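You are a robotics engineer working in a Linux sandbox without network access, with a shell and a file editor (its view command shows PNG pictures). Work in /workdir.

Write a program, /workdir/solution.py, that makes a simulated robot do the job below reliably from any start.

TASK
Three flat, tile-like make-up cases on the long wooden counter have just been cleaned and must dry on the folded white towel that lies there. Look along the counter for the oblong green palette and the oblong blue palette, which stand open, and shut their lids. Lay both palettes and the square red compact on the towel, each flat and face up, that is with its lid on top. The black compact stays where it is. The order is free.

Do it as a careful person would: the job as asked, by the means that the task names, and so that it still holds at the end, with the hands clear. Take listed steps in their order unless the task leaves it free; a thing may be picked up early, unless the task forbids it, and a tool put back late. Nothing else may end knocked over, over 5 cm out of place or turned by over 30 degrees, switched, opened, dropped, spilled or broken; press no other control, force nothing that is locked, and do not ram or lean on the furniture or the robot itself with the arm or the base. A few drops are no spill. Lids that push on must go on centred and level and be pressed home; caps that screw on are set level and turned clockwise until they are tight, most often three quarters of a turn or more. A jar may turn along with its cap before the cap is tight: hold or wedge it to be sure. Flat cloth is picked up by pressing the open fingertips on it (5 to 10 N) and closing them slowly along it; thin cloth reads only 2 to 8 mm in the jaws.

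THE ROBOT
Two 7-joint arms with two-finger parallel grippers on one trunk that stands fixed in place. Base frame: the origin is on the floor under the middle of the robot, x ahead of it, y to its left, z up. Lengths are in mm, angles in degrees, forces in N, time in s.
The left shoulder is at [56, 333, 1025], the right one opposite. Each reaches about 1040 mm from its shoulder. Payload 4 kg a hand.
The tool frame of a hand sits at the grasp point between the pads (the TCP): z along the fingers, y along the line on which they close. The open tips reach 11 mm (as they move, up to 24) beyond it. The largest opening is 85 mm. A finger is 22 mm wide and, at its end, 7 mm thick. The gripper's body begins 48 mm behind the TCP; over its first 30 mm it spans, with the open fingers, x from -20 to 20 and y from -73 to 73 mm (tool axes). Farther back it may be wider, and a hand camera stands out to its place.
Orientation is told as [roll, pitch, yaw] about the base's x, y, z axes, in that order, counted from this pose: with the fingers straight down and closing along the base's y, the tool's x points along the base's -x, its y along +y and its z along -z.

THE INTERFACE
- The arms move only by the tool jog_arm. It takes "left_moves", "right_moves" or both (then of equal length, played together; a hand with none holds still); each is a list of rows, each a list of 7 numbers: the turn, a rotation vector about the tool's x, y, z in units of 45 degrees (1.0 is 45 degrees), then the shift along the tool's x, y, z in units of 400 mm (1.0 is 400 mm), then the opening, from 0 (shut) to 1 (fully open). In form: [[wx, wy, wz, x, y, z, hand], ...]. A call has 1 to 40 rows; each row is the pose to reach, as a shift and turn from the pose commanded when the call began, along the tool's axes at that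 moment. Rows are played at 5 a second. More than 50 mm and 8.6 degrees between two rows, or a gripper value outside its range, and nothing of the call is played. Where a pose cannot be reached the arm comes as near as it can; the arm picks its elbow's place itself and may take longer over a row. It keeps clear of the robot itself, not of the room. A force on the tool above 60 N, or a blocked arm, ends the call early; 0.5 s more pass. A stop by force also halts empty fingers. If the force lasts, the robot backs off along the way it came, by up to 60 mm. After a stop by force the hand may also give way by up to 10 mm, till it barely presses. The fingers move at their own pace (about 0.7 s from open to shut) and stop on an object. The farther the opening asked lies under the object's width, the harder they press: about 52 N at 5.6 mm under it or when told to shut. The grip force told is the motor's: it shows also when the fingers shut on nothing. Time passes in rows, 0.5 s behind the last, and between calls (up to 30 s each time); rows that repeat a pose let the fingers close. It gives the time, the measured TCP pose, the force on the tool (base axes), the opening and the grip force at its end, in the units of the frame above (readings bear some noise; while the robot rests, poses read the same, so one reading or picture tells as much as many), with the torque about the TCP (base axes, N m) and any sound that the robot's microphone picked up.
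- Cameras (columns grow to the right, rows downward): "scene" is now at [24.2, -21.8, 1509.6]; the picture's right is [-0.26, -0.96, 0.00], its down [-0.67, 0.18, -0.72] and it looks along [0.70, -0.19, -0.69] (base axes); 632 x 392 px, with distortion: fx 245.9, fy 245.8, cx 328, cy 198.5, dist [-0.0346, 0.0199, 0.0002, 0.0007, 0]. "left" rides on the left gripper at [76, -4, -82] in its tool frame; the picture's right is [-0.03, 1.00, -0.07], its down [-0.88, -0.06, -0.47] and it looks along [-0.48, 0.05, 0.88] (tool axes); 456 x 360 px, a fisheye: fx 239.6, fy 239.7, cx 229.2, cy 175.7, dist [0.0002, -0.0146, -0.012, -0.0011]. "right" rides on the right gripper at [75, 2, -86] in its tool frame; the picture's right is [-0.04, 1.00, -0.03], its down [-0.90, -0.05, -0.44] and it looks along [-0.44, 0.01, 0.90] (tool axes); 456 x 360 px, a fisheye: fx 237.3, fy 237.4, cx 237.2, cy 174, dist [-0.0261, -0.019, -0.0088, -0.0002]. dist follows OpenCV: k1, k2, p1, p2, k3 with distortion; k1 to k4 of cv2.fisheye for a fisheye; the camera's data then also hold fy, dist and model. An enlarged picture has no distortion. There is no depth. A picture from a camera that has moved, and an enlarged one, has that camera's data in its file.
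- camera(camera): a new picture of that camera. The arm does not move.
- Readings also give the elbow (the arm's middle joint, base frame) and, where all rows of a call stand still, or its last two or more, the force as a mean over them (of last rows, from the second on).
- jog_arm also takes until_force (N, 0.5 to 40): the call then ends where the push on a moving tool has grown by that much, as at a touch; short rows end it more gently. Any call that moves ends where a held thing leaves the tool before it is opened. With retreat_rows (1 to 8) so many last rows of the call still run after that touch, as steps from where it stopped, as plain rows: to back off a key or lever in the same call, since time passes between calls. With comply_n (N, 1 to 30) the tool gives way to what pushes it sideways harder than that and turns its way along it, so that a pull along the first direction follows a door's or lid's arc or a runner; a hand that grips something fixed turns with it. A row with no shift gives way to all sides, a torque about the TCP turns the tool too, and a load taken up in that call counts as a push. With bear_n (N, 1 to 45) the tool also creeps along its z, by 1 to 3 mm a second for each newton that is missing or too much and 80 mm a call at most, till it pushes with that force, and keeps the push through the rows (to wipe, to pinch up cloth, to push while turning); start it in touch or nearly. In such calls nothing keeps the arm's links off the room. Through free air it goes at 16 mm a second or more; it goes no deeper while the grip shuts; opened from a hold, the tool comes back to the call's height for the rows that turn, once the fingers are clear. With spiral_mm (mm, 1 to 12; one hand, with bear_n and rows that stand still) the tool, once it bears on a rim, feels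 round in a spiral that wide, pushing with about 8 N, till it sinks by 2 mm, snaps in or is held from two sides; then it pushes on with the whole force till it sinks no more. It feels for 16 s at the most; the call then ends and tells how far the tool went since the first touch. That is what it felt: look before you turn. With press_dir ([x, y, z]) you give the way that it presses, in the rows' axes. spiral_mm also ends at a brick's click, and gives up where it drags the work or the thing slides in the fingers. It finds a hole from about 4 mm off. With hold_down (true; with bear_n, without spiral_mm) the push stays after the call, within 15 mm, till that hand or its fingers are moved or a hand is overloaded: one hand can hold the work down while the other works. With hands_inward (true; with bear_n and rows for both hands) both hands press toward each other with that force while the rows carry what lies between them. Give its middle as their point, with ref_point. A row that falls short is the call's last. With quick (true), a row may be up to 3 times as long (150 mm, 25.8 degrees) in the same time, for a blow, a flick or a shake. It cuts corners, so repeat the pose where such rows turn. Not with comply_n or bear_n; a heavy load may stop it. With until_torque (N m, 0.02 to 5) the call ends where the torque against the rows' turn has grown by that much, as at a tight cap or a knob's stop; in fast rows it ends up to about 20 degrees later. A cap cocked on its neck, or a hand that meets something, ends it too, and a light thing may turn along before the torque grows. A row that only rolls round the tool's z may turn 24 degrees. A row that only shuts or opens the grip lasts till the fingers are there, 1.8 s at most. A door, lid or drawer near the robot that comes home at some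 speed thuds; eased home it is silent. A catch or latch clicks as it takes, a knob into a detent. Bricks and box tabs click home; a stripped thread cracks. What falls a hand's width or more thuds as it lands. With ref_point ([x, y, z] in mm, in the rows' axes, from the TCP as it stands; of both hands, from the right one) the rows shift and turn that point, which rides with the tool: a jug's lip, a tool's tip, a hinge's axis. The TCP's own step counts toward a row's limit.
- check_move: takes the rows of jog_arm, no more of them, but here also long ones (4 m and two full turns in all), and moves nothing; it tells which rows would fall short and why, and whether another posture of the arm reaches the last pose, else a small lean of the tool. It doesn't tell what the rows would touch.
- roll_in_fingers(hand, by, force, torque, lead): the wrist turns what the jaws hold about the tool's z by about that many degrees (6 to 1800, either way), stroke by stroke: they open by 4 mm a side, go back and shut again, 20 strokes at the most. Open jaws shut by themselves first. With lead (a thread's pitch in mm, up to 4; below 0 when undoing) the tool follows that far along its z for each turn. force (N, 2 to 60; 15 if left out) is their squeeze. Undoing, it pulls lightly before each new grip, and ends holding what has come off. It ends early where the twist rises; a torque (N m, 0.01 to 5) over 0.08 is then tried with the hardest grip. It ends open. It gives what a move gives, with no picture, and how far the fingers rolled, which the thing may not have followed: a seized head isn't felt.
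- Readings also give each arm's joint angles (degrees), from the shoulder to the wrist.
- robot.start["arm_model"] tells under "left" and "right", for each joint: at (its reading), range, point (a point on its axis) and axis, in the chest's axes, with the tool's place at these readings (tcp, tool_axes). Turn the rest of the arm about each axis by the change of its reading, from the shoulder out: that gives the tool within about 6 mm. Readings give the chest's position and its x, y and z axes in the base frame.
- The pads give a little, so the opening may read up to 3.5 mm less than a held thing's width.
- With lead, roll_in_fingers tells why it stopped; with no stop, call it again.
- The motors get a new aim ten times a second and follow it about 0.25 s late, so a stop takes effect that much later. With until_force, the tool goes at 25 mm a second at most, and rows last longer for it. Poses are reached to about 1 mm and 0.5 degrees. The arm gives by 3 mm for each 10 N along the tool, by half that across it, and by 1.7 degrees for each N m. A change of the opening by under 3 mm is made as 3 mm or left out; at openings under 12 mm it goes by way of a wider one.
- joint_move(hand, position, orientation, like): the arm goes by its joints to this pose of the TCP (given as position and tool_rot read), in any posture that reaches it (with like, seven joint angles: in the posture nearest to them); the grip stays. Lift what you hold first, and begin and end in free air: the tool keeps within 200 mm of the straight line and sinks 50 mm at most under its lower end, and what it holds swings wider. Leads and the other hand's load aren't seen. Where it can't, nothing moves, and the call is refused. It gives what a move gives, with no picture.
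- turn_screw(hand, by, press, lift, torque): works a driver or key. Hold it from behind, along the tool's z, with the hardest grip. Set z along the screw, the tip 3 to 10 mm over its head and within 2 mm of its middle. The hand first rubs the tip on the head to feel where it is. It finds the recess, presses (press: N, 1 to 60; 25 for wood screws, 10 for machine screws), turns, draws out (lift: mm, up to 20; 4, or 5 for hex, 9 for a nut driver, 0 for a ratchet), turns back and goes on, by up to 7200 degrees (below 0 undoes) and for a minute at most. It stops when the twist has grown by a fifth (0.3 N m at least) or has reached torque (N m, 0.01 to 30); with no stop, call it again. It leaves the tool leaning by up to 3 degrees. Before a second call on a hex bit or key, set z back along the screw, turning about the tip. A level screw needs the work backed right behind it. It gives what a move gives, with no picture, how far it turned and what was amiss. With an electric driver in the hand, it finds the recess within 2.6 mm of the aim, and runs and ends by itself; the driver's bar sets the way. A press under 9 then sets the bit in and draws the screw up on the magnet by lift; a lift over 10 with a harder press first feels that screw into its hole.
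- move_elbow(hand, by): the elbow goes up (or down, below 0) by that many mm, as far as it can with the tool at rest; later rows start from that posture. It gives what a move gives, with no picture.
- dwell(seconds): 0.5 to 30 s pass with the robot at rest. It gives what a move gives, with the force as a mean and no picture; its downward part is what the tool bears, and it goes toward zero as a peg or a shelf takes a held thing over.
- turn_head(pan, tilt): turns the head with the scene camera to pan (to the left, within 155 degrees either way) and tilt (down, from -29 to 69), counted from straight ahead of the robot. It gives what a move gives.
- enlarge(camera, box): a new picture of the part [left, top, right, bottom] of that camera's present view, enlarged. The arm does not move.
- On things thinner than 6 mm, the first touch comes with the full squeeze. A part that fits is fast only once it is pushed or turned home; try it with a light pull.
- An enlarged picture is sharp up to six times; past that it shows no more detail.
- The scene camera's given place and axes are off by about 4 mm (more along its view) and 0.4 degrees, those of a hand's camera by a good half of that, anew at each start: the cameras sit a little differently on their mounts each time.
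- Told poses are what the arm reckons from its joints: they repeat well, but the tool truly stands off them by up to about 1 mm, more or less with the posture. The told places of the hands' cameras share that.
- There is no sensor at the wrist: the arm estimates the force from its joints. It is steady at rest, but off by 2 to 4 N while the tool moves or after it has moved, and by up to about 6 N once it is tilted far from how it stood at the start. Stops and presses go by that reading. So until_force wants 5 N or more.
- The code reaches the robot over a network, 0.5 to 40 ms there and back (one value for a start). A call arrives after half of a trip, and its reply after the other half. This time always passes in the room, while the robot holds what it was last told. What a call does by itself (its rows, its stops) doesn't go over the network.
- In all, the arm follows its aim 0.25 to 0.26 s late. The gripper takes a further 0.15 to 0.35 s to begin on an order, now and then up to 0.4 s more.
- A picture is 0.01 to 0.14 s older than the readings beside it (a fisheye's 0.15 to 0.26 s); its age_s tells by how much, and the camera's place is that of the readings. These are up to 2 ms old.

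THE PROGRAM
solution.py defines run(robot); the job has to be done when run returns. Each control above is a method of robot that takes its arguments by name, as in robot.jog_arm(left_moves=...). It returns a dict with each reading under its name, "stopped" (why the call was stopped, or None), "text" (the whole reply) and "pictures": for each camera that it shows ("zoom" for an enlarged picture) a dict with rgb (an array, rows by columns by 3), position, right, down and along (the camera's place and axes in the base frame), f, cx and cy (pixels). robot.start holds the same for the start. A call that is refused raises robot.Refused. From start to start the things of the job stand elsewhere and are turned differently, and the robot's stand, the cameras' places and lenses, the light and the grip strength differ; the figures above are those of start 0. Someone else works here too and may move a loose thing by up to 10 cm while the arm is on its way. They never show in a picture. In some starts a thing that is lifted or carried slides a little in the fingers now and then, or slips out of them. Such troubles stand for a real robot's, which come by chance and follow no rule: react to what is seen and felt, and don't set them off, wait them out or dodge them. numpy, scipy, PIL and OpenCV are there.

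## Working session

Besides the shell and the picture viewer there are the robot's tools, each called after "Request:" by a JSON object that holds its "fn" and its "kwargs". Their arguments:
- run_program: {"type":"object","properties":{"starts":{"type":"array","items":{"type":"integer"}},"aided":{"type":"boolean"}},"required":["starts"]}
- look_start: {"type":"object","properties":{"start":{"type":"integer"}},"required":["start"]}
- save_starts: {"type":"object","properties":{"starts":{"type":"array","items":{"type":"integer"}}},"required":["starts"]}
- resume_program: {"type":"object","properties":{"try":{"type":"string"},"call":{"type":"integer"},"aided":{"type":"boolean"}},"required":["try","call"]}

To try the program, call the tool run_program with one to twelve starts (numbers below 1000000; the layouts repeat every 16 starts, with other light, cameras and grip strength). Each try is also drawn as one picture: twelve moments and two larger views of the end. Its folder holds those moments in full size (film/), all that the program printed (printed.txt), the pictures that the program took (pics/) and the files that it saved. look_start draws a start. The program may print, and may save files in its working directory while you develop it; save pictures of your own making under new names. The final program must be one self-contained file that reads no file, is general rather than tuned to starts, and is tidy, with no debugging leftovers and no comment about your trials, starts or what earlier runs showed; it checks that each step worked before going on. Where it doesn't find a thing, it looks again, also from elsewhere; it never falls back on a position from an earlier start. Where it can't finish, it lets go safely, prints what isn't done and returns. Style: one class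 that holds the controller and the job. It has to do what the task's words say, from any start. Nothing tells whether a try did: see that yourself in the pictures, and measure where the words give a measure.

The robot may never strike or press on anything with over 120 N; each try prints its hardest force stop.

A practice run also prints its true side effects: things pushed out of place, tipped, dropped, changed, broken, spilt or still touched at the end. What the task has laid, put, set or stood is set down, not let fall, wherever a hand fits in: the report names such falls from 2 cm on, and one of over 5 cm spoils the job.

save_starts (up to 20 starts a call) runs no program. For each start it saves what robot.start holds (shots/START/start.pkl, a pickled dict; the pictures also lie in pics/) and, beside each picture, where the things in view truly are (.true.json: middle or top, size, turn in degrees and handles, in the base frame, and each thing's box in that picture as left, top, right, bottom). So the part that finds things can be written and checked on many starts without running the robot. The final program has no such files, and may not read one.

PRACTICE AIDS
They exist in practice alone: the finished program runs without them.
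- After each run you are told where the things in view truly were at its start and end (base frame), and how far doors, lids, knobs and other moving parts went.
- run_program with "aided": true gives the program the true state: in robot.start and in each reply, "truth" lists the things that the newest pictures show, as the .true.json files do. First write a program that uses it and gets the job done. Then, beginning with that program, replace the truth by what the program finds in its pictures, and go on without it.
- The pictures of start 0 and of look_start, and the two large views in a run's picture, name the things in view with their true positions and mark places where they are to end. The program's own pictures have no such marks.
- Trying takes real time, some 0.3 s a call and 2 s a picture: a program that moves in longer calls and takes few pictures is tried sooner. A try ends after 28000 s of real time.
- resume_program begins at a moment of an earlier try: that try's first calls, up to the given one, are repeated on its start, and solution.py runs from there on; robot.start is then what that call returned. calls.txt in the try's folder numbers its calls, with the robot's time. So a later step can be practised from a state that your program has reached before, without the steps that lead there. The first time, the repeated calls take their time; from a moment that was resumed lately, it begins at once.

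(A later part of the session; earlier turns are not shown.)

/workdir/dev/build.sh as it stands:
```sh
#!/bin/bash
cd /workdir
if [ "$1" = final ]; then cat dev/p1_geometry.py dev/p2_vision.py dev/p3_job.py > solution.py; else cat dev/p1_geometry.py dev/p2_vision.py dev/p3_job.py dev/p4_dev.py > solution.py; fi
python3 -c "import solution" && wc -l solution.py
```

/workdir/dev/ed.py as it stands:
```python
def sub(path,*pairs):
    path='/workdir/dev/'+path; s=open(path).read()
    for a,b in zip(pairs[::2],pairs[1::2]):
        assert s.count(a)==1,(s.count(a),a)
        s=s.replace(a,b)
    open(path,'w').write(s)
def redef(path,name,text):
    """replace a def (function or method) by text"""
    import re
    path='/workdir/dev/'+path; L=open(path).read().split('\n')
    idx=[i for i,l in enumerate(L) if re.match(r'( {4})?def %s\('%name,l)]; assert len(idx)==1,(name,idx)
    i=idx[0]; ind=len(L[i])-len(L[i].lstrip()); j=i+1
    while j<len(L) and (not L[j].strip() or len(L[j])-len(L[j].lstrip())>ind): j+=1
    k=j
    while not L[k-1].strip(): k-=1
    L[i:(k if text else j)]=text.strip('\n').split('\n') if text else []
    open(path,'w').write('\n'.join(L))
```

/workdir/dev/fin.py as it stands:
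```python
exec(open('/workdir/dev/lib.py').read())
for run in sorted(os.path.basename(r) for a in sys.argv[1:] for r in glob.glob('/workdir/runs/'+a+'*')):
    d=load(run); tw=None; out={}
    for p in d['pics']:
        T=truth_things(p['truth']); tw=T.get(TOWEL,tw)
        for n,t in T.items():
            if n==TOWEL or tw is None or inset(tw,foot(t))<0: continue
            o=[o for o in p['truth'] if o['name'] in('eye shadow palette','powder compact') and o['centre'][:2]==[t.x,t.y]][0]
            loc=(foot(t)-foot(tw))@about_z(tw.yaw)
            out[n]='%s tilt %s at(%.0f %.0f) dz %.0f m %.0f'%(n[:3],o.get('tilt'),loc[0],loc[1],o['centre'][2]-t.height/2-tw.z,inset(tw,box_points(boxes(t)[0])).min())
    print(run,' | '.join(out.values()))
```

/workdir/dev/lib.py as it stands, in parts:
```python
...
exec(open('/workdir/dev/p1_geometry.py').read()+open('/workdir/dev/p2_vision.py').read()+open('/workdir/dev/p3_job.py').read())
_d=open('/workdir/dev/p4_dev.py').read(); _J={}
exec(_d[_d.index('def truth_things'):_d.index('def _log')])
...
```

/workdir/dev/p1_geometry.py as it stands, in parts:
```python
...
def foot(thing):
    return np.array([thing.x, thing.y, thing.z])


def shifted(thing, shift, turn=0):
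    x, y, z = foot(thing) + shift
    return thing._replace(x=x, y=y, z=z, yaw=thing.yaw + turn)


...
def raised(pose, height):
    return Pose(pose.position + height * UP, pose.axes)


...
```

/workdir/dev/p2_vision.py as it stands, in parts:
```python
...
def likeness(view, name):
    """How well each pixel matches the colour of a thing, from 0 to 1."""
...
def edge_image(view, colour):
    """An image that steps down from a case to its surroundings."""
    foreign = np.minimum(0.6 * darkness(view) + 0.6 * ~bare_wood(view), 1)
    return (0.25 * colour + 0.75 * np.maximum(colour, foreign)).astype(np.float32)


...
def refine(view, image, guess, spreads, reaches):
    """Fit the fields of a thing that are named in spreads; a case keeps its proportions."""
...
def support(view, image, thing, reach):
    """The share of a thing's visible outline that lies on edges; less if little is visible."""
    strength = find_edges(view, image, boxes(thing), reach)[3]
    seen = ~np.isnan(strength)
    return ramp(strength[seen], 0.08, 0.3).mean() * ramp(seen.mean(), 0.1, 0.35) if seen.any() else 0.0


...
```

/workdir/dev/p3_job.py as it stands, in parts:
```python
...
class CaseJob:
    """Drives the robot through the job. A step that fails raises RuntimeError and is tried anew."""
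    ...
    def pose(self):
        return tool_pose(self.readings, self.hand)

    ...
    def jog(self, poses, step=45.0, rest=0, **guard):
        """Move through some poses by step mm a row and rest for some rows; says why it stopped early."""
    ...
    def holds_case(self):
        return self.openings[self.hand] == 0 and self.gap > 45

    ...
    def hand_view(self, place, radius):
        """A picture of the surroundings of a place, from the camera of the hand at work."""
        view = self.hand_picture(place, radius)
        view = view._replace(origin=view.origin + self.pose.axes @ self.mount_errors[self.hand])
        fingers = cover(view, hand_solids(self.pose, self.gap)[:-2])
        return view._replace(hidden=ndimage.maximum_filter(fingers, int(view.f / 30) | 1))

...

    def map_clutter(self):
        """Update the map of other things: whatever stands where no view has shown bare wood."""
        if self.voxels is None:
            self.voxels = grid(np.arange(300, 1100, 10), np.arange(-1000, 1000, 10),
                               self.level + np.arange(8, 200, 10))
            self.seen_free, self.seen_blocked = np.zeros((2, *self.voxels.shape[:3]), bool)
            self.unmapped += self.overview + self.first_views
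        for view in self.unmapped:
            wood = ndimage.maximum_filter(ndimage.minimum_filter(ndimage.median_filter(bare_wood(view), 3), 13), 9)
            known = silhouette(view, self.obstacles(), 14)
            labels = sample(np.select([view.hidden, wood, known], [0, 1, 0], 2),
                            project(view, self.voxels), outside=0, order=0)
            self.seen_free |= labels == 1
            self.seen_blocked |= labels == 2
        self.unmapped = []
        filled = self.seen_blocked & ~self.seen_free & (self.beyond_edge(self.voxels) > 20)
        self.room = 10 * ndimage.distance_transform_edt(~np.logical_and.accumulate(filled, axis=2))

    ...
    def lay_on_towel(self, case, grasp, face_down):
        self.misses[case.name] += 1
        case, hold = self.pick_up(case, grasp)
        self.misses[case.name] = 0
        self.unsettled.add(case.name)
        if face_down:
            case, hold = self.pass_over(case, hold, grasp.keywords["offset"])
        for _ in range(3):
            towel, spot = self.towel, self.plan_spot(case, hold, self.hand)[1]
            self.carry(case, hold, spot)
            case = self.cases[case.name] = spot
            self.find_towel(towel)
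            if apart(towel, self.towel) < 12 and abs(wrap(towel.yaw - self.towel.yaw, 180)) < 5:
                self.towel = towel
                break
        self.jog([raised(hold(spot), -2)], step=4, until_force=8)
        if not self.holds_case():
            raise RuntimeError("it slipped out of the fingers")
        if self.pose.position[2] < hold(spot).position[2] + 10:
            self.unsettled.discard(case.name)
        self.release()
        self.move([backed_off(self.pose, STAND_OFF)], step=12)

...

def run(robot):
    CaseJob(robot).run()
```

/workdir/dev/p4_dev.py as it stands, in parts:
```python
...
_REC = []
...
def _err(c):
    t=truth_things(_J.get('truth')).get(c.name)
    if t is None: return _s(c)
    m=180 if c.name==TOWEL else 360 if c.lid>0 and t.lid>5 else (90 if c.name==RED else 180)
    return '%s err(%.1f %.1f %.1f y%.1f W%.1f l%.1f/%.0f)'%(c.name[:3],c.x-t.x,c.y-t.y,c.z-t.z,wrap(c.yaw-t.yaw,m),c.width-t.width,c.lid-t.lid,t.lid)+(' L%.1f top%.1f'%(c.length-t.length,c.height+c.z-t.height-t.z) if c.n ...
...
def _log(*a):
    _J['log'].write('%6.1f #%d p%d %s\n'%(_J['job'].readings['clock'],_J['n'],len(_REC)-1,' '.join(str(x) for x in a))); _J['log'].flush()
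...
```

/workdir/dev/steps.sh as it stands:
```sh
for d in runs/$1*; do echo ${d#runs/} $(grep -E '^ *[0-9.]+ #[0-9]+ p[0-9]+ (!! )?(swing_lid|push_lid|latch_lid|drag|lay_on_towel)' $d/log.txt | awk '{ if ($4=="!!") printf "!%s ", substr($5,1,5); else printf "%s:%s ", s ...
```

```bash
cd /workdir && cat > /tmp/e.py <<'EOF'
exec(open('/workdir/dev/ed.py').read())
sub('p3_job.py','''    def map_clutter(self):
''','''    def sag(self, case):
        """By how much, at the least, a held case has slid down in the fingers from where it should be."""
        view = self.hand_view(foot(case), 95)
        image = edge_image(view, likeness(view, case.name))
        seen = refine(view, image, case, {"x": 6, "y": 6, "z": 6}, (10, 6, 3, 2))
        return np.clip(case.z - seen.z - 4, 0, 12) if support(view, image, seen, 1.5) > 0.6 else 0

    def map_clutter(self):
''',
'''        self.jog([raised(hold(spot), -2)], step=4, until_force=8)
        if not self.holds_case():
            raise RuntimeError("it slipped out of the fingers")
        if self.pose.position[2] < hold(spot).position[2] + 10:
''','''        down = raised(hold(spot), self.sag(shifted(spot, self.pose.position - hold(spot).position)))
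        self.jog([raised(down, -2)], step=4, until_force=8)
        if not self.holds_case():
            raise RuntimeError("it slipped out of the fingers")
        if self.pose.position[2] < down.position[2] + 10:
''')
s=open('/workdir/dev/p4_dev.py').read()
s=s.replace("def run(robot):","""_sag=CaseJob.sag
def _sag2(self,case):
    ref=globals()['refine']; got=[]
    def spy(view,image,*a):
        r=ref(view,image,*a); got.append((r,support(view,image,r,1.5),view)); return r
    globals()['refine']=spy
    try: r=_sag(self,case)
    finally: globals()['refine']=ref
    seen,sup,view=got[-1]
    _REC[-1]['sag']=(tuple(case),tuple(seen),sup); _REC[-1]['origin']=view.origin; _REC[-1]['hidden']=np.packbits(view.hidden)
    _log('SAG %.1f raw %.1f sup %.2f gap %.1f'%(r,case.z-seen.z,sup,self.gap),'exp',_err(case),'seen',_err(seen))
    return r
CaseJob.sag=_sag2
def run(robot):""")
open('/workdir/dev/p4_dev.py','w').write(s)
EOF
python3 /tmp/e.py && dev/build.sh; ls runs/024_start779703 runs/020_start779703; tail -30 runs/021_start779703/log.txt | cut -c1-220
```

```text
1623 solution.py
runs/020_start779703:
calls.txt
film
film.png
pics
printed.txt
solution.py

runs/024_start779703:
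calls.txt
film
film.png
held.pkl
pics
printed.txt
solution.py
 302.4 #177 p38 pick_up red(625 -491 833 y211 W70.7 l0) -> [red(624 -491 833 y211 W70.7 l0) fn] 
 302.4 #177 p38 plan_spot  -> [34.31 red(651 -268 915 y366 W70.7 l0)] (0.0s)
 310.2 #178 p38   jog r 36  [651.3, -273.9, 953.6] [-0.1, 21.9, -84.6] F [0.4, 1.0, 1.2] w 70.5 g75 q [-26, 55, -53, 57, 19, 80, 82]  
 310.2 #178 p38 carry red(624 -491 833 y211 W70.7 l0) -> None 
 311.2 #180 p39 fit_towel 0.96 tow err(-4.3 -1.6 -0.4 y-0.6 W-20.1 l0.0/0) L0.3 top-3.7
 313.0 #181 p39   jog r 5 8 [650.9, -273.4, 935.2] [-0.1, 21.9, -84.6] F [-0.9, 0.4, 2.4] w 70.5 g75 q [-26, 56, -52, 60, 20, 78, 82]  
 314.7 #182 p39   jog r 4  [650.9, -273.4, 935.1] [-0.1, 21.9, -84.1] F [-1.0, 0.8, 1.9] w 85.2 g0 q [-26, 56, -52, 59, 20, 78, 82]  
 316.2 #183 p39   jog r 5  [652.9, -291.4, 981.2] [0.0, 22.0, -84.1] F [0.3, 1.5, 0.1] w 85.2 g0 q [-26, 55, -54, 53, 20, 86, 83]  
 316.2 #183 p39 lay_on_towel red(625 -491 833 y211 W70.7 l0) -> None 
 320.6 #184 p39   jog r 19  [569.1, -277.3, 1084.0] [-0.1, 20.1, -173.8] F [0.0, 1.4, 1.0] w 85.2 g0 q [-20, 16, -34, 87, 13, 60, -10]  
 321.3 #185 p39   jog r 1  [570.4, -277.5, 1083.9] [-0.1, 20.1, -173.8] F [0.5, 0.7, 0.6] w 85.2 g0 q [-20, 17, -34, 86, 13, 60, -10]  
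 321.3 #186 p40 fit_case 1.00 red err(1.6 -0.8 -1.7 y-0.3 W0.0 l0.0/-0)
 321.3 #186 p40 find red compact -> red err(1.6 -0.8 -1.7 y-0.3 W0.0 l0.0/-0) 
 325.8 #187 p40   jog r 14  [284.8, -644.9, 1120.4] [-0.1, 0.0, -179.8] F [-0.7, 1.5, 1.6] w 85.2 g0 q [-67, 11, -16, 81, 3, 88, 52]  
 326.5 #188 p40   jog r 1  [283.3, -643.5, 1119.8] [0.0, 0.0, -179.8] F [-1.1, 0.4, 1.8] w 85.2 g0 q [-67, 10, -15, 82, 3, 88, 52]  
 327.5 #190 p41 fit_towel 0.96 tow err(-4.4 -1.8 1.6 y-0.7 W-20.1 l0.0/0) L0.3 top-3.7
 332.0 #191 p41   jog r 17  [608.0, -183.1, 1081.8] [0.3, 19.9, -164.4] F [-0.7, 0.7, 0.9] w 85.2 g0 q [-7, 25, -35, 76, 19, 64, -13]  
 332.7 #192 p41   jog r 1  [606.4, -181.6, 1084.4] [-0.1, 20.1, -164.6] F [-0.5, 0.7, 1.0] w 85.2 g0 q [-7, 24, -35, 76, 18, 64, -13]  
 332.7 #193 p42 fit_case 0.99 gre err(3.2 -0.6 -2.7 y-0.2 W-0.7 l0.0/-0)
 332.7 #193 p42 find green palette -> gre err(3.2 -0.6 -2.7 y-0.2 W-0.7 l0.0/-0) 
 335.5 #194 p42   jog r 5  [586.2, -77.7, 1083.5] [0.1, 19.9, -153.7] F [-0.5, 2.2, 1.6] w 85.2 g0 q [3, 28, -38, 72, 22, 66, -14]  
 336.2 #195 p42   jog r 1  [586.1, -77.7, 1083.6] [0.1, 19.9, -153.8] F [-0.4, 2.1, 1.7] w 85.2 g0 q [3, 28, -38, 73, 22, 66, -14]  
 336.2 #196 p43 fit_case 0.99 blu err(2.5 -0.0 -1.7 y-0.3 W-0.6 l0.0/-0)
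 336.2 #196 p43 find blue palette -> blu err(2.5 -0.0 -1.7 y-0.3 W-0.6 l0.0/-0) 
 339.8 #197 p43   jog r 8  [571.3, -278.6, 1084.0] [-0.2, 20.1, -173.6] F [0.6, 1.3, 1.9] w 85.2 g0 q [-19, 16, -33, 86, 12, 60, -9]  
 340.5 #198 p43   jog r 1  [571.4, -278.3, 1083.8] [-0.2, 20.0, -174.1] F [1.0, 1.1, 1.8] w 85.2 g0 q [-19, 16, -33, 86, 12, 60, -10]  
 340.5 #199 p44 fit_case 1.00 red err(1.9 -1.0 -1.7 y-0.2 W0.1 l0.0/-0)
 340.5 #199 p44 find red compact -> red err(1.9 -1.0 -1.7 y-0.2 W0.1 l0.0/-0) 
 344.7 #200 p44   jog r 14  [283.4, -644.4, 1121.6] [0.3, -0.2, 179.9] F [-0.8, 0.8, 0.8] w 85.2 g0 q [-66, 10, -14, 82, 3, 88, 52]  
 345.4 #201 p44   jog r 1  [284.3, -644.0, 1119.4] [-0.1, 0.4, 180.0] F [-0.7, 1.0, 1.6] w 85.2 g0 q [-66, 10, -14, 82, 2, 88, 52]  
```

Request:
{"fn": "run_program", "kwargs": {"starts": [779703,87,88,89,90,92,93,94], "aided": true}}

```text
start 779703: the program ran to its end; ended at 330 s after 193 calls; force stops 0; side effects: none; picture: runs/025_start779703/film.png
truly, at the start (base frame, mm): green eye shadow palette lid middle [580.0, 116.0, 868.0], turned to 97.4 degrees (shut 0.0, open 115.0); eye shadow palette middle [547.0, 124.0, 836.0], turned -103.0 degrees; folded bath towel middle [688.0, -158.0, 876.0]; blue eye shadow palette lid middle [725.0, 459.0, 868.0], turned to 97.1 degrees (shut 0.0, open 115.0); eye shadow palette middle [699.0, 481.0, 836.0], turned -130.0 degrees; powder compact middle [624.0, -488.0, 837.0], turned -149.0 degrees
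truly, at the end (base frame, mm): green eye shadow palette lid middle [684.0, -158.0, 928.0], turned to -0.0 degrees (shut 0.0, open 115.0); eye shadow palette middle [684.0, -158.0, 922.0], turned -24.0 degrees; folded bath towel middle [688.0, -158.0, 875.0]; blue eye shadow palette lid middle [655.0, -40.0, 928.0], turned to -0.0 degrees (shut 0.0, open 115.0); eye shadow palette middle [655.0, -40.0, 921.0], turned -174.0 degrees; powder compact middle [650.0, -269.0, 922.0], turned 6.0 degrees
truly, parts that move: green eye shadow palette lid turns from 0 (shut) to 115 (open) degrees: 97.4 at the start, -0 to 98 on the way, -0 at the end; blue eye shadow palette lid turns from 0 (shut) to 115 (open) degrees: 97.1 at the start, -0 to 97.1 on the way, -0 at the end; red powder compact lid turns from 0 (shut) to 115 (open) degrees: -0 at the start, -0 to -0 on the way, -0 at the end; black powder compact lid turns from 0 (shut) to 115 (open) degrees: -0 at the start, -0 to -0 on the way, -0 at the end; straightener arm turns from 9 (shut) to 0 (open) degrees: 9 at the start, 9 to 9 on the way, 9 at the end; grooming counter second top drawer slides from 0 (shut) to 480 (open) mm: 0 at the start, 0 to 0 on the way, 0 at the end; grooming counter third top drawer slides from 0 (shut) to 480 (open) mm: 0 at the start, 0 to 0 on the way, 0 at the end; nail lamp tray slides from 0 (shut) to 110 (open) mm: 0 at the start, 0 to 0 on the way, 0 at the end
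blue palette: it is not where it was
clock 329.6 calls 193 pics 46

start 87: the program ran to its end; ended at 312 s after 184 calls; force stops 0; side effects: none; picture: runs/025_start87/film.png
truly, at the start (base frame, mm): green eye shadow palette lid middle [580.0, 116.0, 868.0], turned to 97.4 degrees (shut 0.0, open 115.0); eye shadow palette middle [547.0, 124.0, 836.0], turned -103.0 degrees; folded bath towel middle [688.0, -158.0, 876.0]; blue eye shadow palette lid middle [725.0, 459.0, 868.0], turned to 97.1 degrees (shut 0.0, open 115.0); eye shadow palette middle [699.0, 481.0, 836.0], turned -130.0 degrees; powder compact middle [624.0, -488.0, 837.0], turned -149.0 degrees; hairbrush middle [808.0, 157.0, 848.0], turned 138.0 degrees; practice nail stand middle [811.0, 316.0, 846.0], turned 137.0 degrees; practice nail stand middle [781.0, 426.0, 846.0], turned 72.0 degrees
truly, at the end (base frame, mm): green eye shadow palette lid middle [676.0, -158.0, 928.0], turned to -0.0 degrees (shut 0.0, open 115.0); eye shadow palette middle [676.0, -158.0, 922.0], turned -24.0 degrees; folded bath towel middle [688.0, -158.0, 875.0]; blue eye shadow palette lid middle [651.0, -39.0, 928.0], turned to -0.0 degrees (shut 0.0, open 115.0); eye shadow palette middle [651.0, -40.0, 922.0], turned -174.0 degrees; powder compact middle [644.0, -265.0, 923.0], turned 6.0 degrees
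truly, parts that move: green eye shadow palette lid turns from 0 (shut) to 115 (open) degrees: 97.4 at the start, -0 to 97.4 on the way, -0 at the end; blue eye shadow palette lid turns from 0 (shut) to 115 (open) degrees: 97.1 at the start, -0 to 97.9 on the way, -0 at the end; nail lamp short key slides from 0 (shut) to 3 (open) mm: -0 at the start, -0 to -0 on the way, -0 at the end; nail lamp long key slides from 0 (shut) to 3 (open) mm: -0 at the start, -0 to -0 on the way, -0 at the end; red powder compact lid turns from 0 (shut) to 115 (open) degrees: -0 at the start, -0 to -0 on the way, -0 at the end; black powder compact lid turns from 0 (shut) to 115 (open) degrees: -0 at the start, -0 to -0 on the way, -0 at the end; straightener arm turns from 9 (shut) to 0 (open) degrees: 9 at the start, 9 to 9 on the way, 9 at the end; ultrasonic cleaner start key slides from 0 (shut) to 3 (open) mm: -0 at the start, -0 to -0 on the way, -0 at the end
clock 312.0 calls 184 pics 43

start 88: the program ran to its end; ended at 356 s after 219 calls; force stops 0; side effects: none; picture: runs/025_start88/film.png
truly, at the start (base frame, mm): green eye shadow palette lid middle [687.0, 199.0, 869.0], turned to 92.7 degrees (shut 0.0, open 115.0); eye shadow palette middle [687.0, 231.0, 837.0], turned 180.0 degrees; folded bath towel middle [668.0, -101.0, 877.0]; blue eye shadow palette lid middle [529.0, 448.0, 870.0], turned to 89.3 degrees (shut 0.0, open 115.0); eye shadow palette middle [559.0, 454.0, 837.0], turned 101.0 degrees; powder compact middle [599.0, -358.0, 838.0], turned -67.0 degrees
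truly, at the end (base frame, mm): green eye shadow palette lid middle [666.0, -101.0, 927.0], turned to -0.0 degrees (shut 0.0, open 115.0); eye shadow palette middle [666.0, -102.0, 921.0], turned 179.0 degrees; folded bath towel middle [668.0, -101.0, 876.0]; blue eye shadow palette lid middle [668.0, 5.0, 929.0], turned to -0.0 degrees (shut 0.0, open 115.0); eye shadow palette middle [668.0, 5.0, 923.0], turned -1.0 degrees; powder compact middle [662.0, -211.0, 922.0], turned 179.0 degrees
truly, parts that move: green eye shadow palette lid turns from 0 (shut) to 115 (open) degrees: 92.7 at the start, -0 to 93 on the way, -0 at the end; blue eye shadow palette lid turns from 0 (shut) to 115 (open) degrees: 89.3 at the start, -0 to 89.4 on the way, -0 at the end; red powder compact lid turns from 0 (shut) to 115 (open) degrees: -0 at the start, -0 to -0 on the way, -0 at the end; black powder compact lid turns from 0 (shut) to 115 (open) degrees: -0 at the start, -0 to -0 on the way, -0 at the end; straightener arm turns from 9 (shut) to 0 (open) degrees: 9 at the start, 9 to 9 on the way, 9 at the end; roller set switch turns from 0 (shut) to 16 (open) degrees: -0 at the start, -0 to -0 on the way, -0 at the end; grooming counter second top drawer slides from 0 (shut) to 480 (open) mm: 0 at the start, 0 to 0 on the way, 0 at the end; nail lamp tray slides from 0 (shut) to 110 (open) mm: 0 at the start, 0 to 0 on the way, 0 at the end
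blue palette: it is not where it was
clock 355.7 calls 219 pics 52

start 89: the program ran to its end; ended at 398 s after 238 calls; force stops 0; side effects: none; picture: runs/025_start89/film.png
truly, at the start (base frame, mm): green eye shadow palette lid middle [609.0, 216.0, 871.0], turned to 95.6 degrees (shut 0.0, open 115.0); eye shadow palette middle [574.0, 208.0, 836.0], turned -78.0 degrees; folded bath towel middle [688.0, -97.0, 876.0]; blue eye shadow palette lid middle [592.0, 313.0, 871.0], turned to 88.8 degrees (shut 0.0, open 115.0); eye shadow palette middle [580.0, 342.0, 836.0], turned -158.0 degrees; powder compact middle [730.0, -362.0, 837.0], turned 107.0 degrees
truly, at the end (base frame, mm): green eye shadow palette lid middle [686.0, -102.0, 928.0], turned to -0.0 degrees (shut 0.0, open 115.0); eye shadow palette middle [686.0, -102.0, 921.0], turned 3.0 degrees; folded bath towel middle [688.0, -97.0, 876.0]; blue eye shadow palette lid middle [680.0, 3.0, 930.0], turned to -0.0 degrees (shut 0.0, open 115.0); eye shadow palette middle [680.0, 3.0, 923.0], turned -177.0 degrees; powder compact middle [688.0, -206.0, 922.0], turned -177.0 degrees
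truly, parts that move: green eye shadow palette lid turns from 0 (shut) to 115 (open) degrees: 95.6 at the start, -0 to 95.6 on the way, -0 at the end; blue eye shadow palette lid turns from 0 (shut) to 115 (open) degrees: 88.8 at the start, -0 to 89 on the way, -0 at the end; nail lamp long key slides from 0 (shut) to 3 (open) mm: -0 at the start, -0 to -0 on the way, -0 at the end; nail lamp short key slides from 0 (shut) to 3 (open) mm: -0 at the start, -0 to -0 on the way, -0 at the end; red powder compact lid turns from 0 (shut) to 115 (open) degrees: -0 at the start, -0 to -0 on the way, -0 at the end; black powder compact lid turns from 0 (shut) to 115 (open) degrees: -0 at the start, -0 to -0 on the way, -0 at the end; straightener arm turns from 9 (shut) to 0 (open) degrees: 9 at the start, 9 to 9 on the way, 9 at the end; grooming counter second top drawer slides from 0 (shut) to 480 (open) mm: 0 at the start, 0 to 0 on the way, 0 at the end
green palette: the hand did not arrive (stopped in row 7 (left hand): the held thing left the tool; the commanded pose is now the measured one)
green palette: the hand did not arrive (stopped in row 8 (left hand): the held thing left the tool; the commanded pose is now the measured one)
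green palette: the hand did not arrive (stopped in row 6 (left hand): the held thing left the tool; the commanded pose is now the measured one)
clock 397.8 calls 238 pics 52

start 90: the program ran to its end; ended at 338 s after 200 calls; force stops 0; side effects: none; picture: runs/025_start90/film.png
truly, at the start (base frame, mm): green eye shadow palette lid middle [696.0, 226.0, 875.0], turned to 113.8 degrees (shut 0.0, open 115.0); eye shadow palette middle [650.0, 233.0, 843.0], turned -99.0 degrees; folded bath towel middle [696.0, -197.0, 883.0]; blue eye shadow palette lid middle [630.0, 427.0, 877.0], turned to 104.4 degrees (shut 0.0, open 115.0); eye shadow palette middle [597.0, 453.0, 843.0], turned -128.0 degrees; powder compact middle [675.0, -487.0, 843.0], turned 144.0 degrees
truly, at the end (base frame, mm): green eye shadow palette lid middle [696.0, -72.0, 932.0], turned to -0.0 degrees (shut 0.0, open 115.0); eye shadow palette middle [696.0, -73.0, 925.0], turned 177.0 degrees; folded bath towel middle [696.0, -197.0, 881.0]; blue eye shadow palette lid middle [705.0, -195.0, 933.0], turned to -0.0 degrees (shut 0.0, open 115.0); eye shadow palette middle [705.0, -195.0, 926.0], turned 147.0 degrees; powder compact middle [685.0, -302.0, 929.0], turned -33.0 degrees
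truly, parts that move: green eye shadow palette lid turns from 0 (shut) to 115 (open) degrees: 113.8 at the start, -0 to 113.8 on the way, -0 at the end; blue eye shadow palette lid turns from 0 (shut) to 115 (open) degrees: 104.4 at the start, -0 to 104.4 on the way, -0 at the end; red powder compact lid turns from 0 (shut) to 115 (open) degrees: -0 at the start, -0 to -0 on the way, -0 at the end; black powder compact lid turns from 0 (shut) to 115 (open) degrees: -0 at the start, -0 to -0 on the way, -0 at the end; straightener arm turns from 9 (shut) to 0 (open) degrees: 9 at the start, 9 to 9 on the way, 9 at the end; grooming counter second top drawer slides from 0 (shut) to 480 (open) mm: 0 at the start, 0 to 0 on the way, 0 at the end; nail lamp tray slides from 0 (shut) to 110 (open) mm: 0 at the start, 0 to 0 on the way, 0 at the end; grooming counter third top drawer slides from 0 (shut) to 480 (open) mm: 0 at the start, 0 to 0 on the way, 0 at the end
green palette: it is not where it was
clock 337.6 calls 200 pics 47

start 92: the program ran to its end; ended at 349 s after 204 calls; force stops 0; side effects: none; picture: runs/025_start92/film.png
truly, at the start (base frame, mm): green eye shadow palette lid middle [600.0, 383.0, 873.0], turned to 105.5 degrees (shut 0.0, open 115.0); eye shadow palette middle [636.0, 360.0, 838.0], turned 57.0 degrees; folded bath towel middle [632.0, 16.0, 878.0]; blue eye shadow palette lid middle [440.0, 550.0, 872.0], turned to 110.4 degrees (shut 0.0, open 115.0); eye shadow palette middle [485.0, 540.0, 838.0], turned 78.0 degrees; powder compact middle [592.0, -425.0, 838.0], turned -128.0 degrees; practice nail stand middle [767.0, 550.0, 848.0], turned 60.0 degrees; nail gel brush middle [815.0, 710.0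, 902.0], turned 14.0 degrees; brush pot middle [804.0, 718.0, 877.0], turned 38.0 degrees; practice nail stand middle [786.0, 445.0, 848.0], turned 71.0 degrees; powder brush middle [814.0, 726.0, 913.0], turned 38.0 degrees; nail gel pot middle [843.0, 604.0, 846.0], turned 116.0 degrees
truly, at the end (base frame, mm): green eye shadow palette lid middle [640.0, 21.0, 930.0], turned to -0.0 degrees (shut 0.0, open 115.0); eye shadow palette middle [640.0, 21.0, 922.0], turned 1.0 degrees; folded bath towel middle [632.0, 16.0, 877.0]; blue eye shadow palette lid middle [638.0, 124.0, 930.0], turned to -0.0 degrees (shut 0.0, open 115.0); eye shadow palette middle [638.0, 124.0, 923.0], turned 1.0 degrees; powder compact middle [639.0, -82.0, 924.0], turned 0.0 degrees
truly, parts that move: green eye shadow palette lid turns from 0 (shut) to 115 (open) degrees: 105.5 at the start, -0 to 105.5 on the way, -0 at the end; blue eye shadow palette lid turns from 0 (shut) to 115 (open) degrees: 110.4 at the start, -0 to 110.4 on the way, -0 at the end; nail lamp long key slides from 0 (shut) to 3 (open) mm: -0 at the start, -0 to -0 on the way, -0 at the end; nail lamp short key slides from 0 (shut) to 3 (open) mm: -0 at the start, -0 to -0 on the way, -0 at the end; red powder compact lid turns from 0 (shut) to 115 (open) degrees: -0 at the start, -0 to -0 on the way, -0 at the end; black powder compact lid turns from 0 (shut) to 115 (open) degrees: -0 at the start, -0 to -0 on the way, -0 at the end; grooming counter second top drawer slides from 0 (shut) to 480 (open) mm: 0 at the start, 0 to 0 on the way, 0 at the end; nail lamp tray slides from 0 (shut) to 110 (open) mm: 0 at the start, 0 to 0 on the way, 0 at the end
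clock 349.4 calls 204 pics 49

start 93: the program ran to its end; ended at 386 s after 230 calls; force stops 1, the hardest at 60 N; side effects: none; picture: runs/025_start93/film.png
truly, at the start (base frame, mm): green eye shadow palette lid middle [522.0, 320.0, 865.0], turned to 114.8 degrees (shut 0.0, open 115.0); eye shadow palette middle [540.0, 360.0, 835.0], turned 156.0 degrees; folded bath towel middle [672.0, -110.0, 876.0]; blue eye shadow palette lid middle [711.0, 328.0, 869.0], turned to 94.1 degrees (shut 0.0, open 115.0); eye shadow palette middle [706.0, 361.0, 835.0], turned -172.0 degrees; powder compact middle [771.0, -394.0, 836.0], turned 5.0 degrees; hairbrush middle [784.0, 194.0, 848.0], turned 130.0 degrees; practice nail stand middle [800.0, 452.0, 846.0], turned 91.0 degrees; practice nail stand middle [810.0, 348.0, 846.0], turned 116.0 degrees; nail gel pot middle [827.0, 523.0, 844.0], turned 46.0 degrees
truly, at the end (base frame, mm): green eye shadow palette lid middle [665.0, -104.0, 927.0], turned to -0.0 degrees (shut 0.0, open 115.0); eye shadow palette middle [665.0, -104.0, 920.0], turned -178.0 degrees; folded bath towel middle [672.0, -110.0, 875.0]; blue eye shadow palette lid middle [661.0, 0.0, 927.0], turned to -0.0 degrees (shut 0.0, open 115.0); eye shadow palette middle [661.0, 0.0, 920.0], turned -178.0 degrees; powder compact middle [671.0, -209.0, 922.0], turned 2.0 degrees
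truly, parts that move: green eye shadow palette lid turns from 0 (shut) to 115 (open) degrees: 114.8 at the start, -0 to 114.9 on the way, -0 at the end; blue eye shadow palette lid turns from 0 (shut) to 115 (open) degrees: 94.1 at the start, -0 to 98.9 on the way, -0 at the end; black powder compact lid turns from 0 (shut) to 115 (open) degrees: -0 at the start, -0 to -0 on the way, -0 at the end; red powder compact lid turns from 0 (shut) to 115 (open) degrees: -0 at the start, -0 to -0 on the way, -0 at the end; straightener arm turns from 9 (shut) to 0 (open) degrees: 9 at the start, 9 to 9 on the way, 9 at the end; roller set switch turns from 0 (shut) to 16 (open) degrees: -0 at the start, -0 to -0 on the way, -0 at the end; grooming counter third top drawer slides from 0 (shut) to 480 (open) mm: 0 at the start, 0 to 0 on the way, 0 at the end; hair dryer speed switch slides from 0 (shut) to 18 (open) mm: 0 at the start, 0 to 0 on the way, 0 at the end
clock 386.1 calls 230 pics 54

start 94: the program ran to its end; ended at 312 s after 187 calls; force stops 0; side effects: none; picture: runs/025_start94/film.png
truly, at the start (base frame, mm): green eye shadow palette lid middle [626.0, 159.0, 871.0], turned to 103.3 degrees (shut 0.0, open 115.0); eye shadow palette middle [587.0, 154.0, 837.0], turned -82.0 degrees; folded bath towel middle [660.0, -177.0, 877.0]; blue eye shadow palette lid middle [750.0, 524.0, 868.0], turned to 115.0 degrees (shut 0.0, open 115.0); eye shadow palette middle [795.0, 515.0, 837.0], turned 79.0 degrees; powder compact middle [602.0, -499.0, 838.0], turned 73.0 degrees
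truly, at the end (base frame, mm): green eye shadow palette lid middle [643.0, -183.0, 927.0], turned to -0.0 degrees (shut 0.0, open 115.0); eye shadow palette middle [642.0, -182.0, 920.0], turned -6.0 degrees; folded bath towel middle [660.0, -177.0, 876.0]; blue eye shadow palette lid middle [668.0, -79.0, 931.0], turned to -0.0 degrees (shut 0.0, open 115.0); eye shadow palette middle [668.0, -79.0, 924.0], turned -6.0 degrees; powder compact middle [645.0, -290.0, 922.0], turned 174.0 degrees
truly, parts that move: green eye shadow palette lid turns from 0 (shut) to 115 (open) degrees: 103.3 at the start, 0 to 103.3 on the way, -0 at the end; blue eye shadow palette lid turns from 0 (shut) to 115 (open) degrees: 115 at the start, -0 to 115 on the way, -0 at the end; red powder compact lid turns from 0 (shut) to 115 (open) degrees: -0 at the start, -0 to -0 on the way, -0 at the end; black powder compact lid turns from 0 (shut) to 115 (open) degrees: -0 at the start, -0 to -0 on the way, -0 at the end; straightener arm turns from 9 (shut) to 0 (open) degrees: 9 at the start, 9 to 9 on the way, 9 at the end; grooming counter second top drawer slides from 0 (shut) to 480 (open) mm: 0 at the start, 0 to 0 on the way, 0 at the end; grooming counter third top drawer slides from 0 (shut) to 480 (open) mm: 0 at the start, 0 to 0 on the way, 0 at the end; nail lamp tray slides from 0 (shut) to 110 (open) mm: 0 at the start, 0 to 0 on the way, 0 at the end
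clock 312.4 calls 187 pics 44
```

```bash
cd /workdir && grep -h SAG runs/025*/log.txt | cut -c1-190; bash dev/steps.sh 025; python3 dev/fin.py 025; grep -n -B3 -A3 'above 60\|force' runs/025_start93/log.txt | cut -c1-230 | head -30
```

```text
 172.8 #97 p24 SAG 0.0 raw 2.6 sup 0.99 gap 55.5 exp gre err(-2.8 -1.9 1.5 y-0.4 W-0.3 l-0.1/0) seen gre err(-1.2 -2.7 -1.0 y-0.4 W-0.3 l-0.1/0)
 255.1 #149 p35 SAG 0.0 raw 2.5 sup 1.00 gap 55.5 exp blu err(-1.3 -2.4 1.5 y0.6 W-0.4 l0.0/0) seen blu err(-0.9 -2.9 -1.0 y0.6 W-0.4 l0.0/0)
 295.7 #172 p40 SAG 0.0 raw 3.5 sup 0.95 gap 70.5 exp red err(-0.5 1.5 0.0 y0.6 W0.8 l0.0/0) seen red err(-0.6 -1.8 -3.5 y0.6 W0.8 l0.0/0)
 167.1 #98 p24 SAG 0.0 raw 2.1 sup 0.98 gap 55.6 exp gre err(-0.9 -0.2 0.2 y-0.4 W-0.4 l-0.1/0) seen gre err(0.1 -0.4 -1.9 y-0.4 W-0.4 l-0.1/0)
 236.7 #140 p32 SAG 0.0 raw 2.3 sup 0.98 gap 55.6 exp blu err(-1.2 -0.7 -0.1 y-0.4 W0.0 l0.0/0) seen blu err(-0.4 -0.9 -2.4 y-0.4 W0.0 l0.0/0)
 277.6 #163 p37 SAG 0.0 raw 3.7 sup 0.89 gap 70.4 exp red err(0.3 -0.4 -0.8 y-0.4 W0.5 l0.0/0) seen red err(0.3 -1.6 -4.4 y-0.4 W0.5 l0.0/0)
 158.1 #105 p26 SAG 1.0 raw 5.0 sup 0.96 gap 56.1 exp gre err(0.1 -0.1 8.1 y-0.0 W0.1 l0.0/0) seen gre err(-0.7 -0.7 3.1 y-0.0 W0.1 l0.0/0)
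 256.4 #165 p39 SAG 0.0 raw 3.0 sup 1.00 gap 56.1 exp blu err(-0.5 -0.0 0.5 y-0.0 W0.8 l0.0/0) seen blu err(0.6 -0.4 -2.5 y-0.0 W0.8 l0.0/0)
 307.2 #194 p46 SAG 0.0 raw 1.3 sup 0.93 gap 77.3 exp red err(2.6 3.8 0.4 y-0.0 W0.1 l0.0/-0) seen red err(1.0 -1.0 -1.0 y-0.0 W0.1 l0.0/-0)
 235.3 #144 p32 SAG 0.2 raw 4.2 sup 0.94 gap 59.9 exp gre err(-1.0 0.3 5.4 y0.5 W-0.9 l0.0/0) seen gre err(-0.9 0.4 1.1 y0.5 W-0.9 l0.0/0)
 311.4 #190 p41 SAG 0.6 raw 4.6 sup 0.83 gap 59.9 exp blu err(-0.8 0.1 -1.5 y-0.5 W0.4 l0.0/0) seen blu err(-1.3 0.2 -6.1 y-0.5 W0.4 l0.0/0)
 350.0 #213 p46 SAG 0.0 raw 1.7 sup 1.00 gap 71.8 exp red err(-0.4 -0.9 0.2 y0.5 W-0.3 l0.0/-0) seen red err(-2.9 0.6 -1.4 y0.5 W-0.3 l0.0/-0)
 173.6 #111 p28 SAG 0.0 raw 1.2 sup 1.00 gap 62.0 exp gre err(0.9 0.0 0.5 y0.0 W-0.4 l0.0/0) seen gre err(0.5 0.2 -0.8 y0.0 W-0.4 l0.0/0)
 249.1 #153 p36 SAG 0.0 raw 2.0 sup 1.00 gap 62.0 exp blu err(0.2 -1.0 -0.8 y0.0 W0.4 l0.0/0) seen blu err(0.2 -0.5 -2.8 y0.0 W0.4 l0.0/0)
 295.3 #177 p41 SAG 0.0 raw 3.3 sup 0.93 gap 63.2 exp red err(0.9 0.5 -0.6 y0.0 W0.1 l0.0/-0) seen red err(0.6 0.8 -3.9 y0.0 W0.1 l0.0/-0)
 186.0 #111 p29 SAG 0.0 raw 1.8 sup 0.98 gap 64.0 exp gre err(-0.9 -0.3 -0.7 y-0.4 W0.1 l0.0/0) seen gre err(0.1 -0.3 -2.5 y-0.4 W0.1 l0.0/0)
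 258.9 #156 p38 SAG 0.0 raw 2.1 sup 1.00 gap 64.0 exp blu err(-0.3 -0.5 -0.3 y0.6 W0.4 l0.0/0) seen blu err(-0.0 -0.2 -2.4 y0.6 W0.4 l0.0/0)
 297.9 #179 p43 SAG 2.2 raw 6.2 sup 0.83 gap 64.0 exp red err(0.6 -0.6 -1.7 y-0.4 W0.4 l0.0/0) seen red err(1.7 -2.8 -7.9 y-0.4 W0.4 l0.0/0)
 210.3 #120 p31 SAG 0.0 raw 1.7 sup 0.95 gap 58.0 exp gre err(1.3 0.5 -0.5 y0.2 W0.0 l0.0/0) seen gre err(1.5 0.2 -2.2 y0.2 W0.0 l0.0/0)
 314.4 #183 p42 SAG 0.0 raw 2.7 sup 0.97 gap 58.4 exp blu err(1.3 -0.0 -0.3 y0.2 W0.6 l0.0/-0) seen blu err(0.8 -0.4 -3.0 y0.2 W0.6 l0.0/-0)
 353.9 #209 p48 SAG 0.0 raw 1.5 sup 0.85 gap 75.6 exp red err(-0.1 1.2 -0.1 y0.2 W-1.1 l0.0/-0) seen red err(0.6 1.0 -1.6 y0.2 W-1.1 l0.0/-0)
 163.5 #100 p25 SAG 0.8 raw 4.8 sup 0.93 gap 60.4 exp gre err(1.0 -0.6 10.7 y0.1 W0.3 l0.0/0) seen gre err(-1.9 0.4 5.9 y0.1 W0.3 l0.0/0)
 241.3 #143 p33 SAG 0.0 raw 2.7 sup 1.00 gap 60.4 exp blu err(-0.7 -0.1 0.1 y0.1 W1.0 l0.0/0) seen blu err(-0.4 -0.4 -2.6 y0.1 W1.0 l0.0/0)
 279.6 #166 p38 SAG 3.3 raw 7.3 sup 0.99 gap 65.2 exp red err(0.4 0.5 6.0 y0.1 W0.7 l0.0/0) seen red err(0.3 0.6 -1.4 y0.1 W0.7 l0.0/0)
025_start779703 swing:g push_:g lay_o:g swing:b push_:b !lay_o lay_o:b lay_o:r
025_start87 swing:g push_:g lay_o:g swing:b push_:b lay_o:b lay_o:r
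025_start88 swing:g push_:g lay_o:g swing:b push_:b !lay_o lay_o:b lay_o:r
025_start89 swing:g push_:g !lay_o !lay_o !lay_o lay_o:g swing:b push_:b lay_o:b lay_o:r
025_start90 swing:g push_:g !lay_o lay_o:g swing:b push_:b lay_o:b lay_o:r
025_start92 swing:g push_:g lay_o:g swing:b push_:b lay_o:b lay_o:r
025_start93 swing:g push_:g lay_o:g swing:b push_:b latch:b lay_o:b lay_o:r
025_start94 swing:g push_:g lay_o:g swing:b push_:b lay_o:b lay_o:r
025_start779703 gre tilt 0 at(0 4) dz 88 m 64 | blu tilt 0 at(121 21) dz 88 m 38 | red tilt 0 at(-106 49) dz 88 m 41
025_start87 gre tilt 0 at(1 12) dz 88 m 55 | blu tilt 0 at(121 24) dz 88 m 38 | red tilt 0 at(-102 55) dz 88 m 35
025_start88 gre tilt 3 at(-1 2) dz 86 m 72 | blu tilt 0 at(106 1) dz 88 m 53 | red tilt 1 at(-110 5) dz 86 m 41
025_start89 gre tilt 2 at(-5 2) dz 85 m 68 | blu tilt 0 at(100 2) dz 87 m 56 | red tilt 0 at(-109 6) dz 86 m 44
025_start90 gre tilt 1 at(124 4) dz 85 m 31 | blu tilt 0 at(2 -9) dz 86 m 52 | red tilt 1 at(-105 8) dz 89 m 39
025_start92 gre tilt 1 at(5 -8) dz 84 m 58 | blu tilt 1 at(108 -8) dz 86 m 47 | red tilt 1 at(-98 -5) dz 87 m 56
025_start93 gre tilt 1 at(6 7) dz 85 m 65 | blu tilt 0 at(110 6) dz 85 m 47 | red tilt 1 at(-99 6) dz 86 m 52
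025_start94 gre tilt 4 at(-7 17) dz 85 m 52 | blu tilt 1 at(98 1) dz 89 m 58 | red tilt 2 at(-114 4) dz 86 m 40
85- 131.7 #78 p24 find green palette -> gre err(0.0 -0.4 0.7 y-0.0 W-1.6 l0.3/115) 
86- 136.9 #79 p24   jog l 9  [564.0, 479.9, 927.1] [0.0, -0.3, -179.9] F [0.1, -0.4, 2.2] w 0.0 g77 q [-21, 36, -8, 80, 5, 66, 13]  
87- 137.7 #80 p24   jog l 1  [563.1, 480.4, 925.8] [0.1, 0.2, -180.0] F [-1.6, -0.9, 1.1] w 0.0 g77 q [-22, 35, -8, 80, 5, 64, 13]  
88: 142.4 #81 p24   jog l 23 6.0 [563.8, 480.0, 855.6] [0.1, 0.2, -179.9] F [-0.4, -0.8, 2.1] w 0.0 g77 q [-21, 40, -7, 86, 6, 54, 12] STOP stopped in row 21 (left hand): the force on the tool changed by as much as was asked; the 
89: 143.7 #82 p24   jog l 13 6.0 [564.3, 479.9, 855.6] [0.0, -0.2, -179.9] F [-0.4, -1.0, 2.2] w 0.0 g77 q [-21, 40, -7, 85, 6, 55, 12] STOP stopped in row 4 (left hand): the force on the tool changed by as much as was asked; the 
90- 143.7 #82 p24 feel [564.1 480.  836.9] -> True 
91- 143.7 #82 p24 set_level 831.42 -> None 
92- 146.5 #83 p24   jog l 11  [430.5, 353.7, 1055.1] [-0.3, 20.2, -177.5] F [-1.2, -0.8, 0.6] w 84.8 g0 q [-17, -4, -12, 113, -2, 52, 3]  
--
114- 171.4 #98 p27 confirm gre(586 435 831 y156 W56.9 l56) -> gre err(1.9 -0.9 -0.6 y-0.1 W-1.1 l-0.4/56) 
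115- 172.8 #99 p27   jog l 4  [573.7, 405.4, 909.6] [-0.2, 0.0, 156.2] F [-0.1, -0.4, 1.4] w 0.0 g77 q [-28, 40, -34, 82, 24, 65, 14]  
116- 175.9 #100 p27   jog l 13 20 [592.2, 442.7, 877.5] [-0.2, 0.0, 156.2] F [-1.3, -1.2, 1.8] w 0.0 g77 q [-30, 45, -32, 79, 25, 63, 17]  
117: 177.5 #101 p27   jog l 8 7 [592.3, 443.8, 871.0] [-0.2, 0.0, 155.7] F [-0.7, -0.9, 2.6] w 0.0 g77 q [-29, 45, -32, 80, 25, 62, 18] STOP stopped in row 5 (left hand): the force on the tool changed by as much as was asked; the 
118: 179.1 #102 p27   jog l 12 7 [592.6, 444.0, 871.0] [0.2, 0.2, 155.6] F [-1.4, -1.0, 2.5] w 0.0 g76 q [-30, 45, -32, 79, 25, 62, 18] STOP stopped in row 5 (left hand): the force on the tool changed by as much as was asked; the 
119- 179.1 #102 p27 feel [592.3 445.1 854.1] -> True 
120- 179.1 #102 p27 touch_lid gre(588 435 831 y156 W56.9 l0) -> 2.95 
121- 181.4 #103 p27   jog l 9 bear15 [592.3, 444.0, 870.4] [-0.1, 0.3, 155.7] F [-4.4, -0.4, 15.3] w 0.0 g87 q [-30, 45, -32, 80, 25, 62, 18]  
--
132- 194.1 #111 p29 track_case 0.94 gre err(1.2 -0.6 -0.6 y0.2 W-0.5 l0.0/-0)
133- 194.1 #111 p29 confirm gre(587 437 831 y156 W58.0 l0) -> gre err(1.2 -0.6 -0.6 y0.2 W0.0 l0.0/-0) 
134- 195.1 #112 p29   jog l 2  [559.4, 447.9, 869.5] [0.4, 21.9, 156.1] F [-0.9, -1.1, 0.5] w 82.4 g0 q [-44, 35, -32, 106, 4, 28, 41]  
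135: 197.7 #113 p29   jog l 14 6.0 [559.9, 447.1, 846.8] [0.0, 22.2, 156.1] F [-0.7, -2.2, 1.1] w 82.4 g0 q [-43, 37, -30, 107, 5, 23, 40] STOP stopped in row 10 (left hand): the force on the tool changed by as much as was asked; 
136: 199.0 #114 p29   jog l 12 6.0 [559.8, 447.2, 846.9] [0.0, 22.2, 156.1] F [-0.6, -1.3, 1.3] w 82.4 g0 q [-43, 37, -30, 107, 5, 23, 40] STOP stopped in row 4 (left hand): the force on the tool changed by as much as was asked; t
137- 199.0 #114 p29 feel [559.6 447.5 829. ] -> True 
138- 199.0 #114 p29 set_level 831.28 -> None 
139- 199.8 #115 p29   jog l 1  [559.8, 448.1, 855.1] [0.0, 22.1, 156.6] F [-0.2, 0.1, 0.6] w 82.4 g0 q [-44, 36, -30, 107, 5, 25, 40]  
--
182- 252.7 #145 p36 confirm blu(707 363 831 y190 W56.9 l48) -> blu err(1.3 -0.5 -0.7 y0.5 W-1.1 l0.5/48) 
183- 254.2 #146 p36   jog l 4  [710.1, 336.8, 909.2] [0.4, 0.1, -170.6] F [-2.4, -1.4, 0.3] w 0.0 g77 q [-5, 55, -13, 46, 10, 80, -13]  
184- 256.9 #147 p36   jog l 11 20 [705.1, 372.0, 877.7] [-0.2, 0.2, -170.6] F [-0.3, 0.0, 1.1] w 0.0 g77 q [-8, 55, -13, 50, 11, 75, -11]  
```

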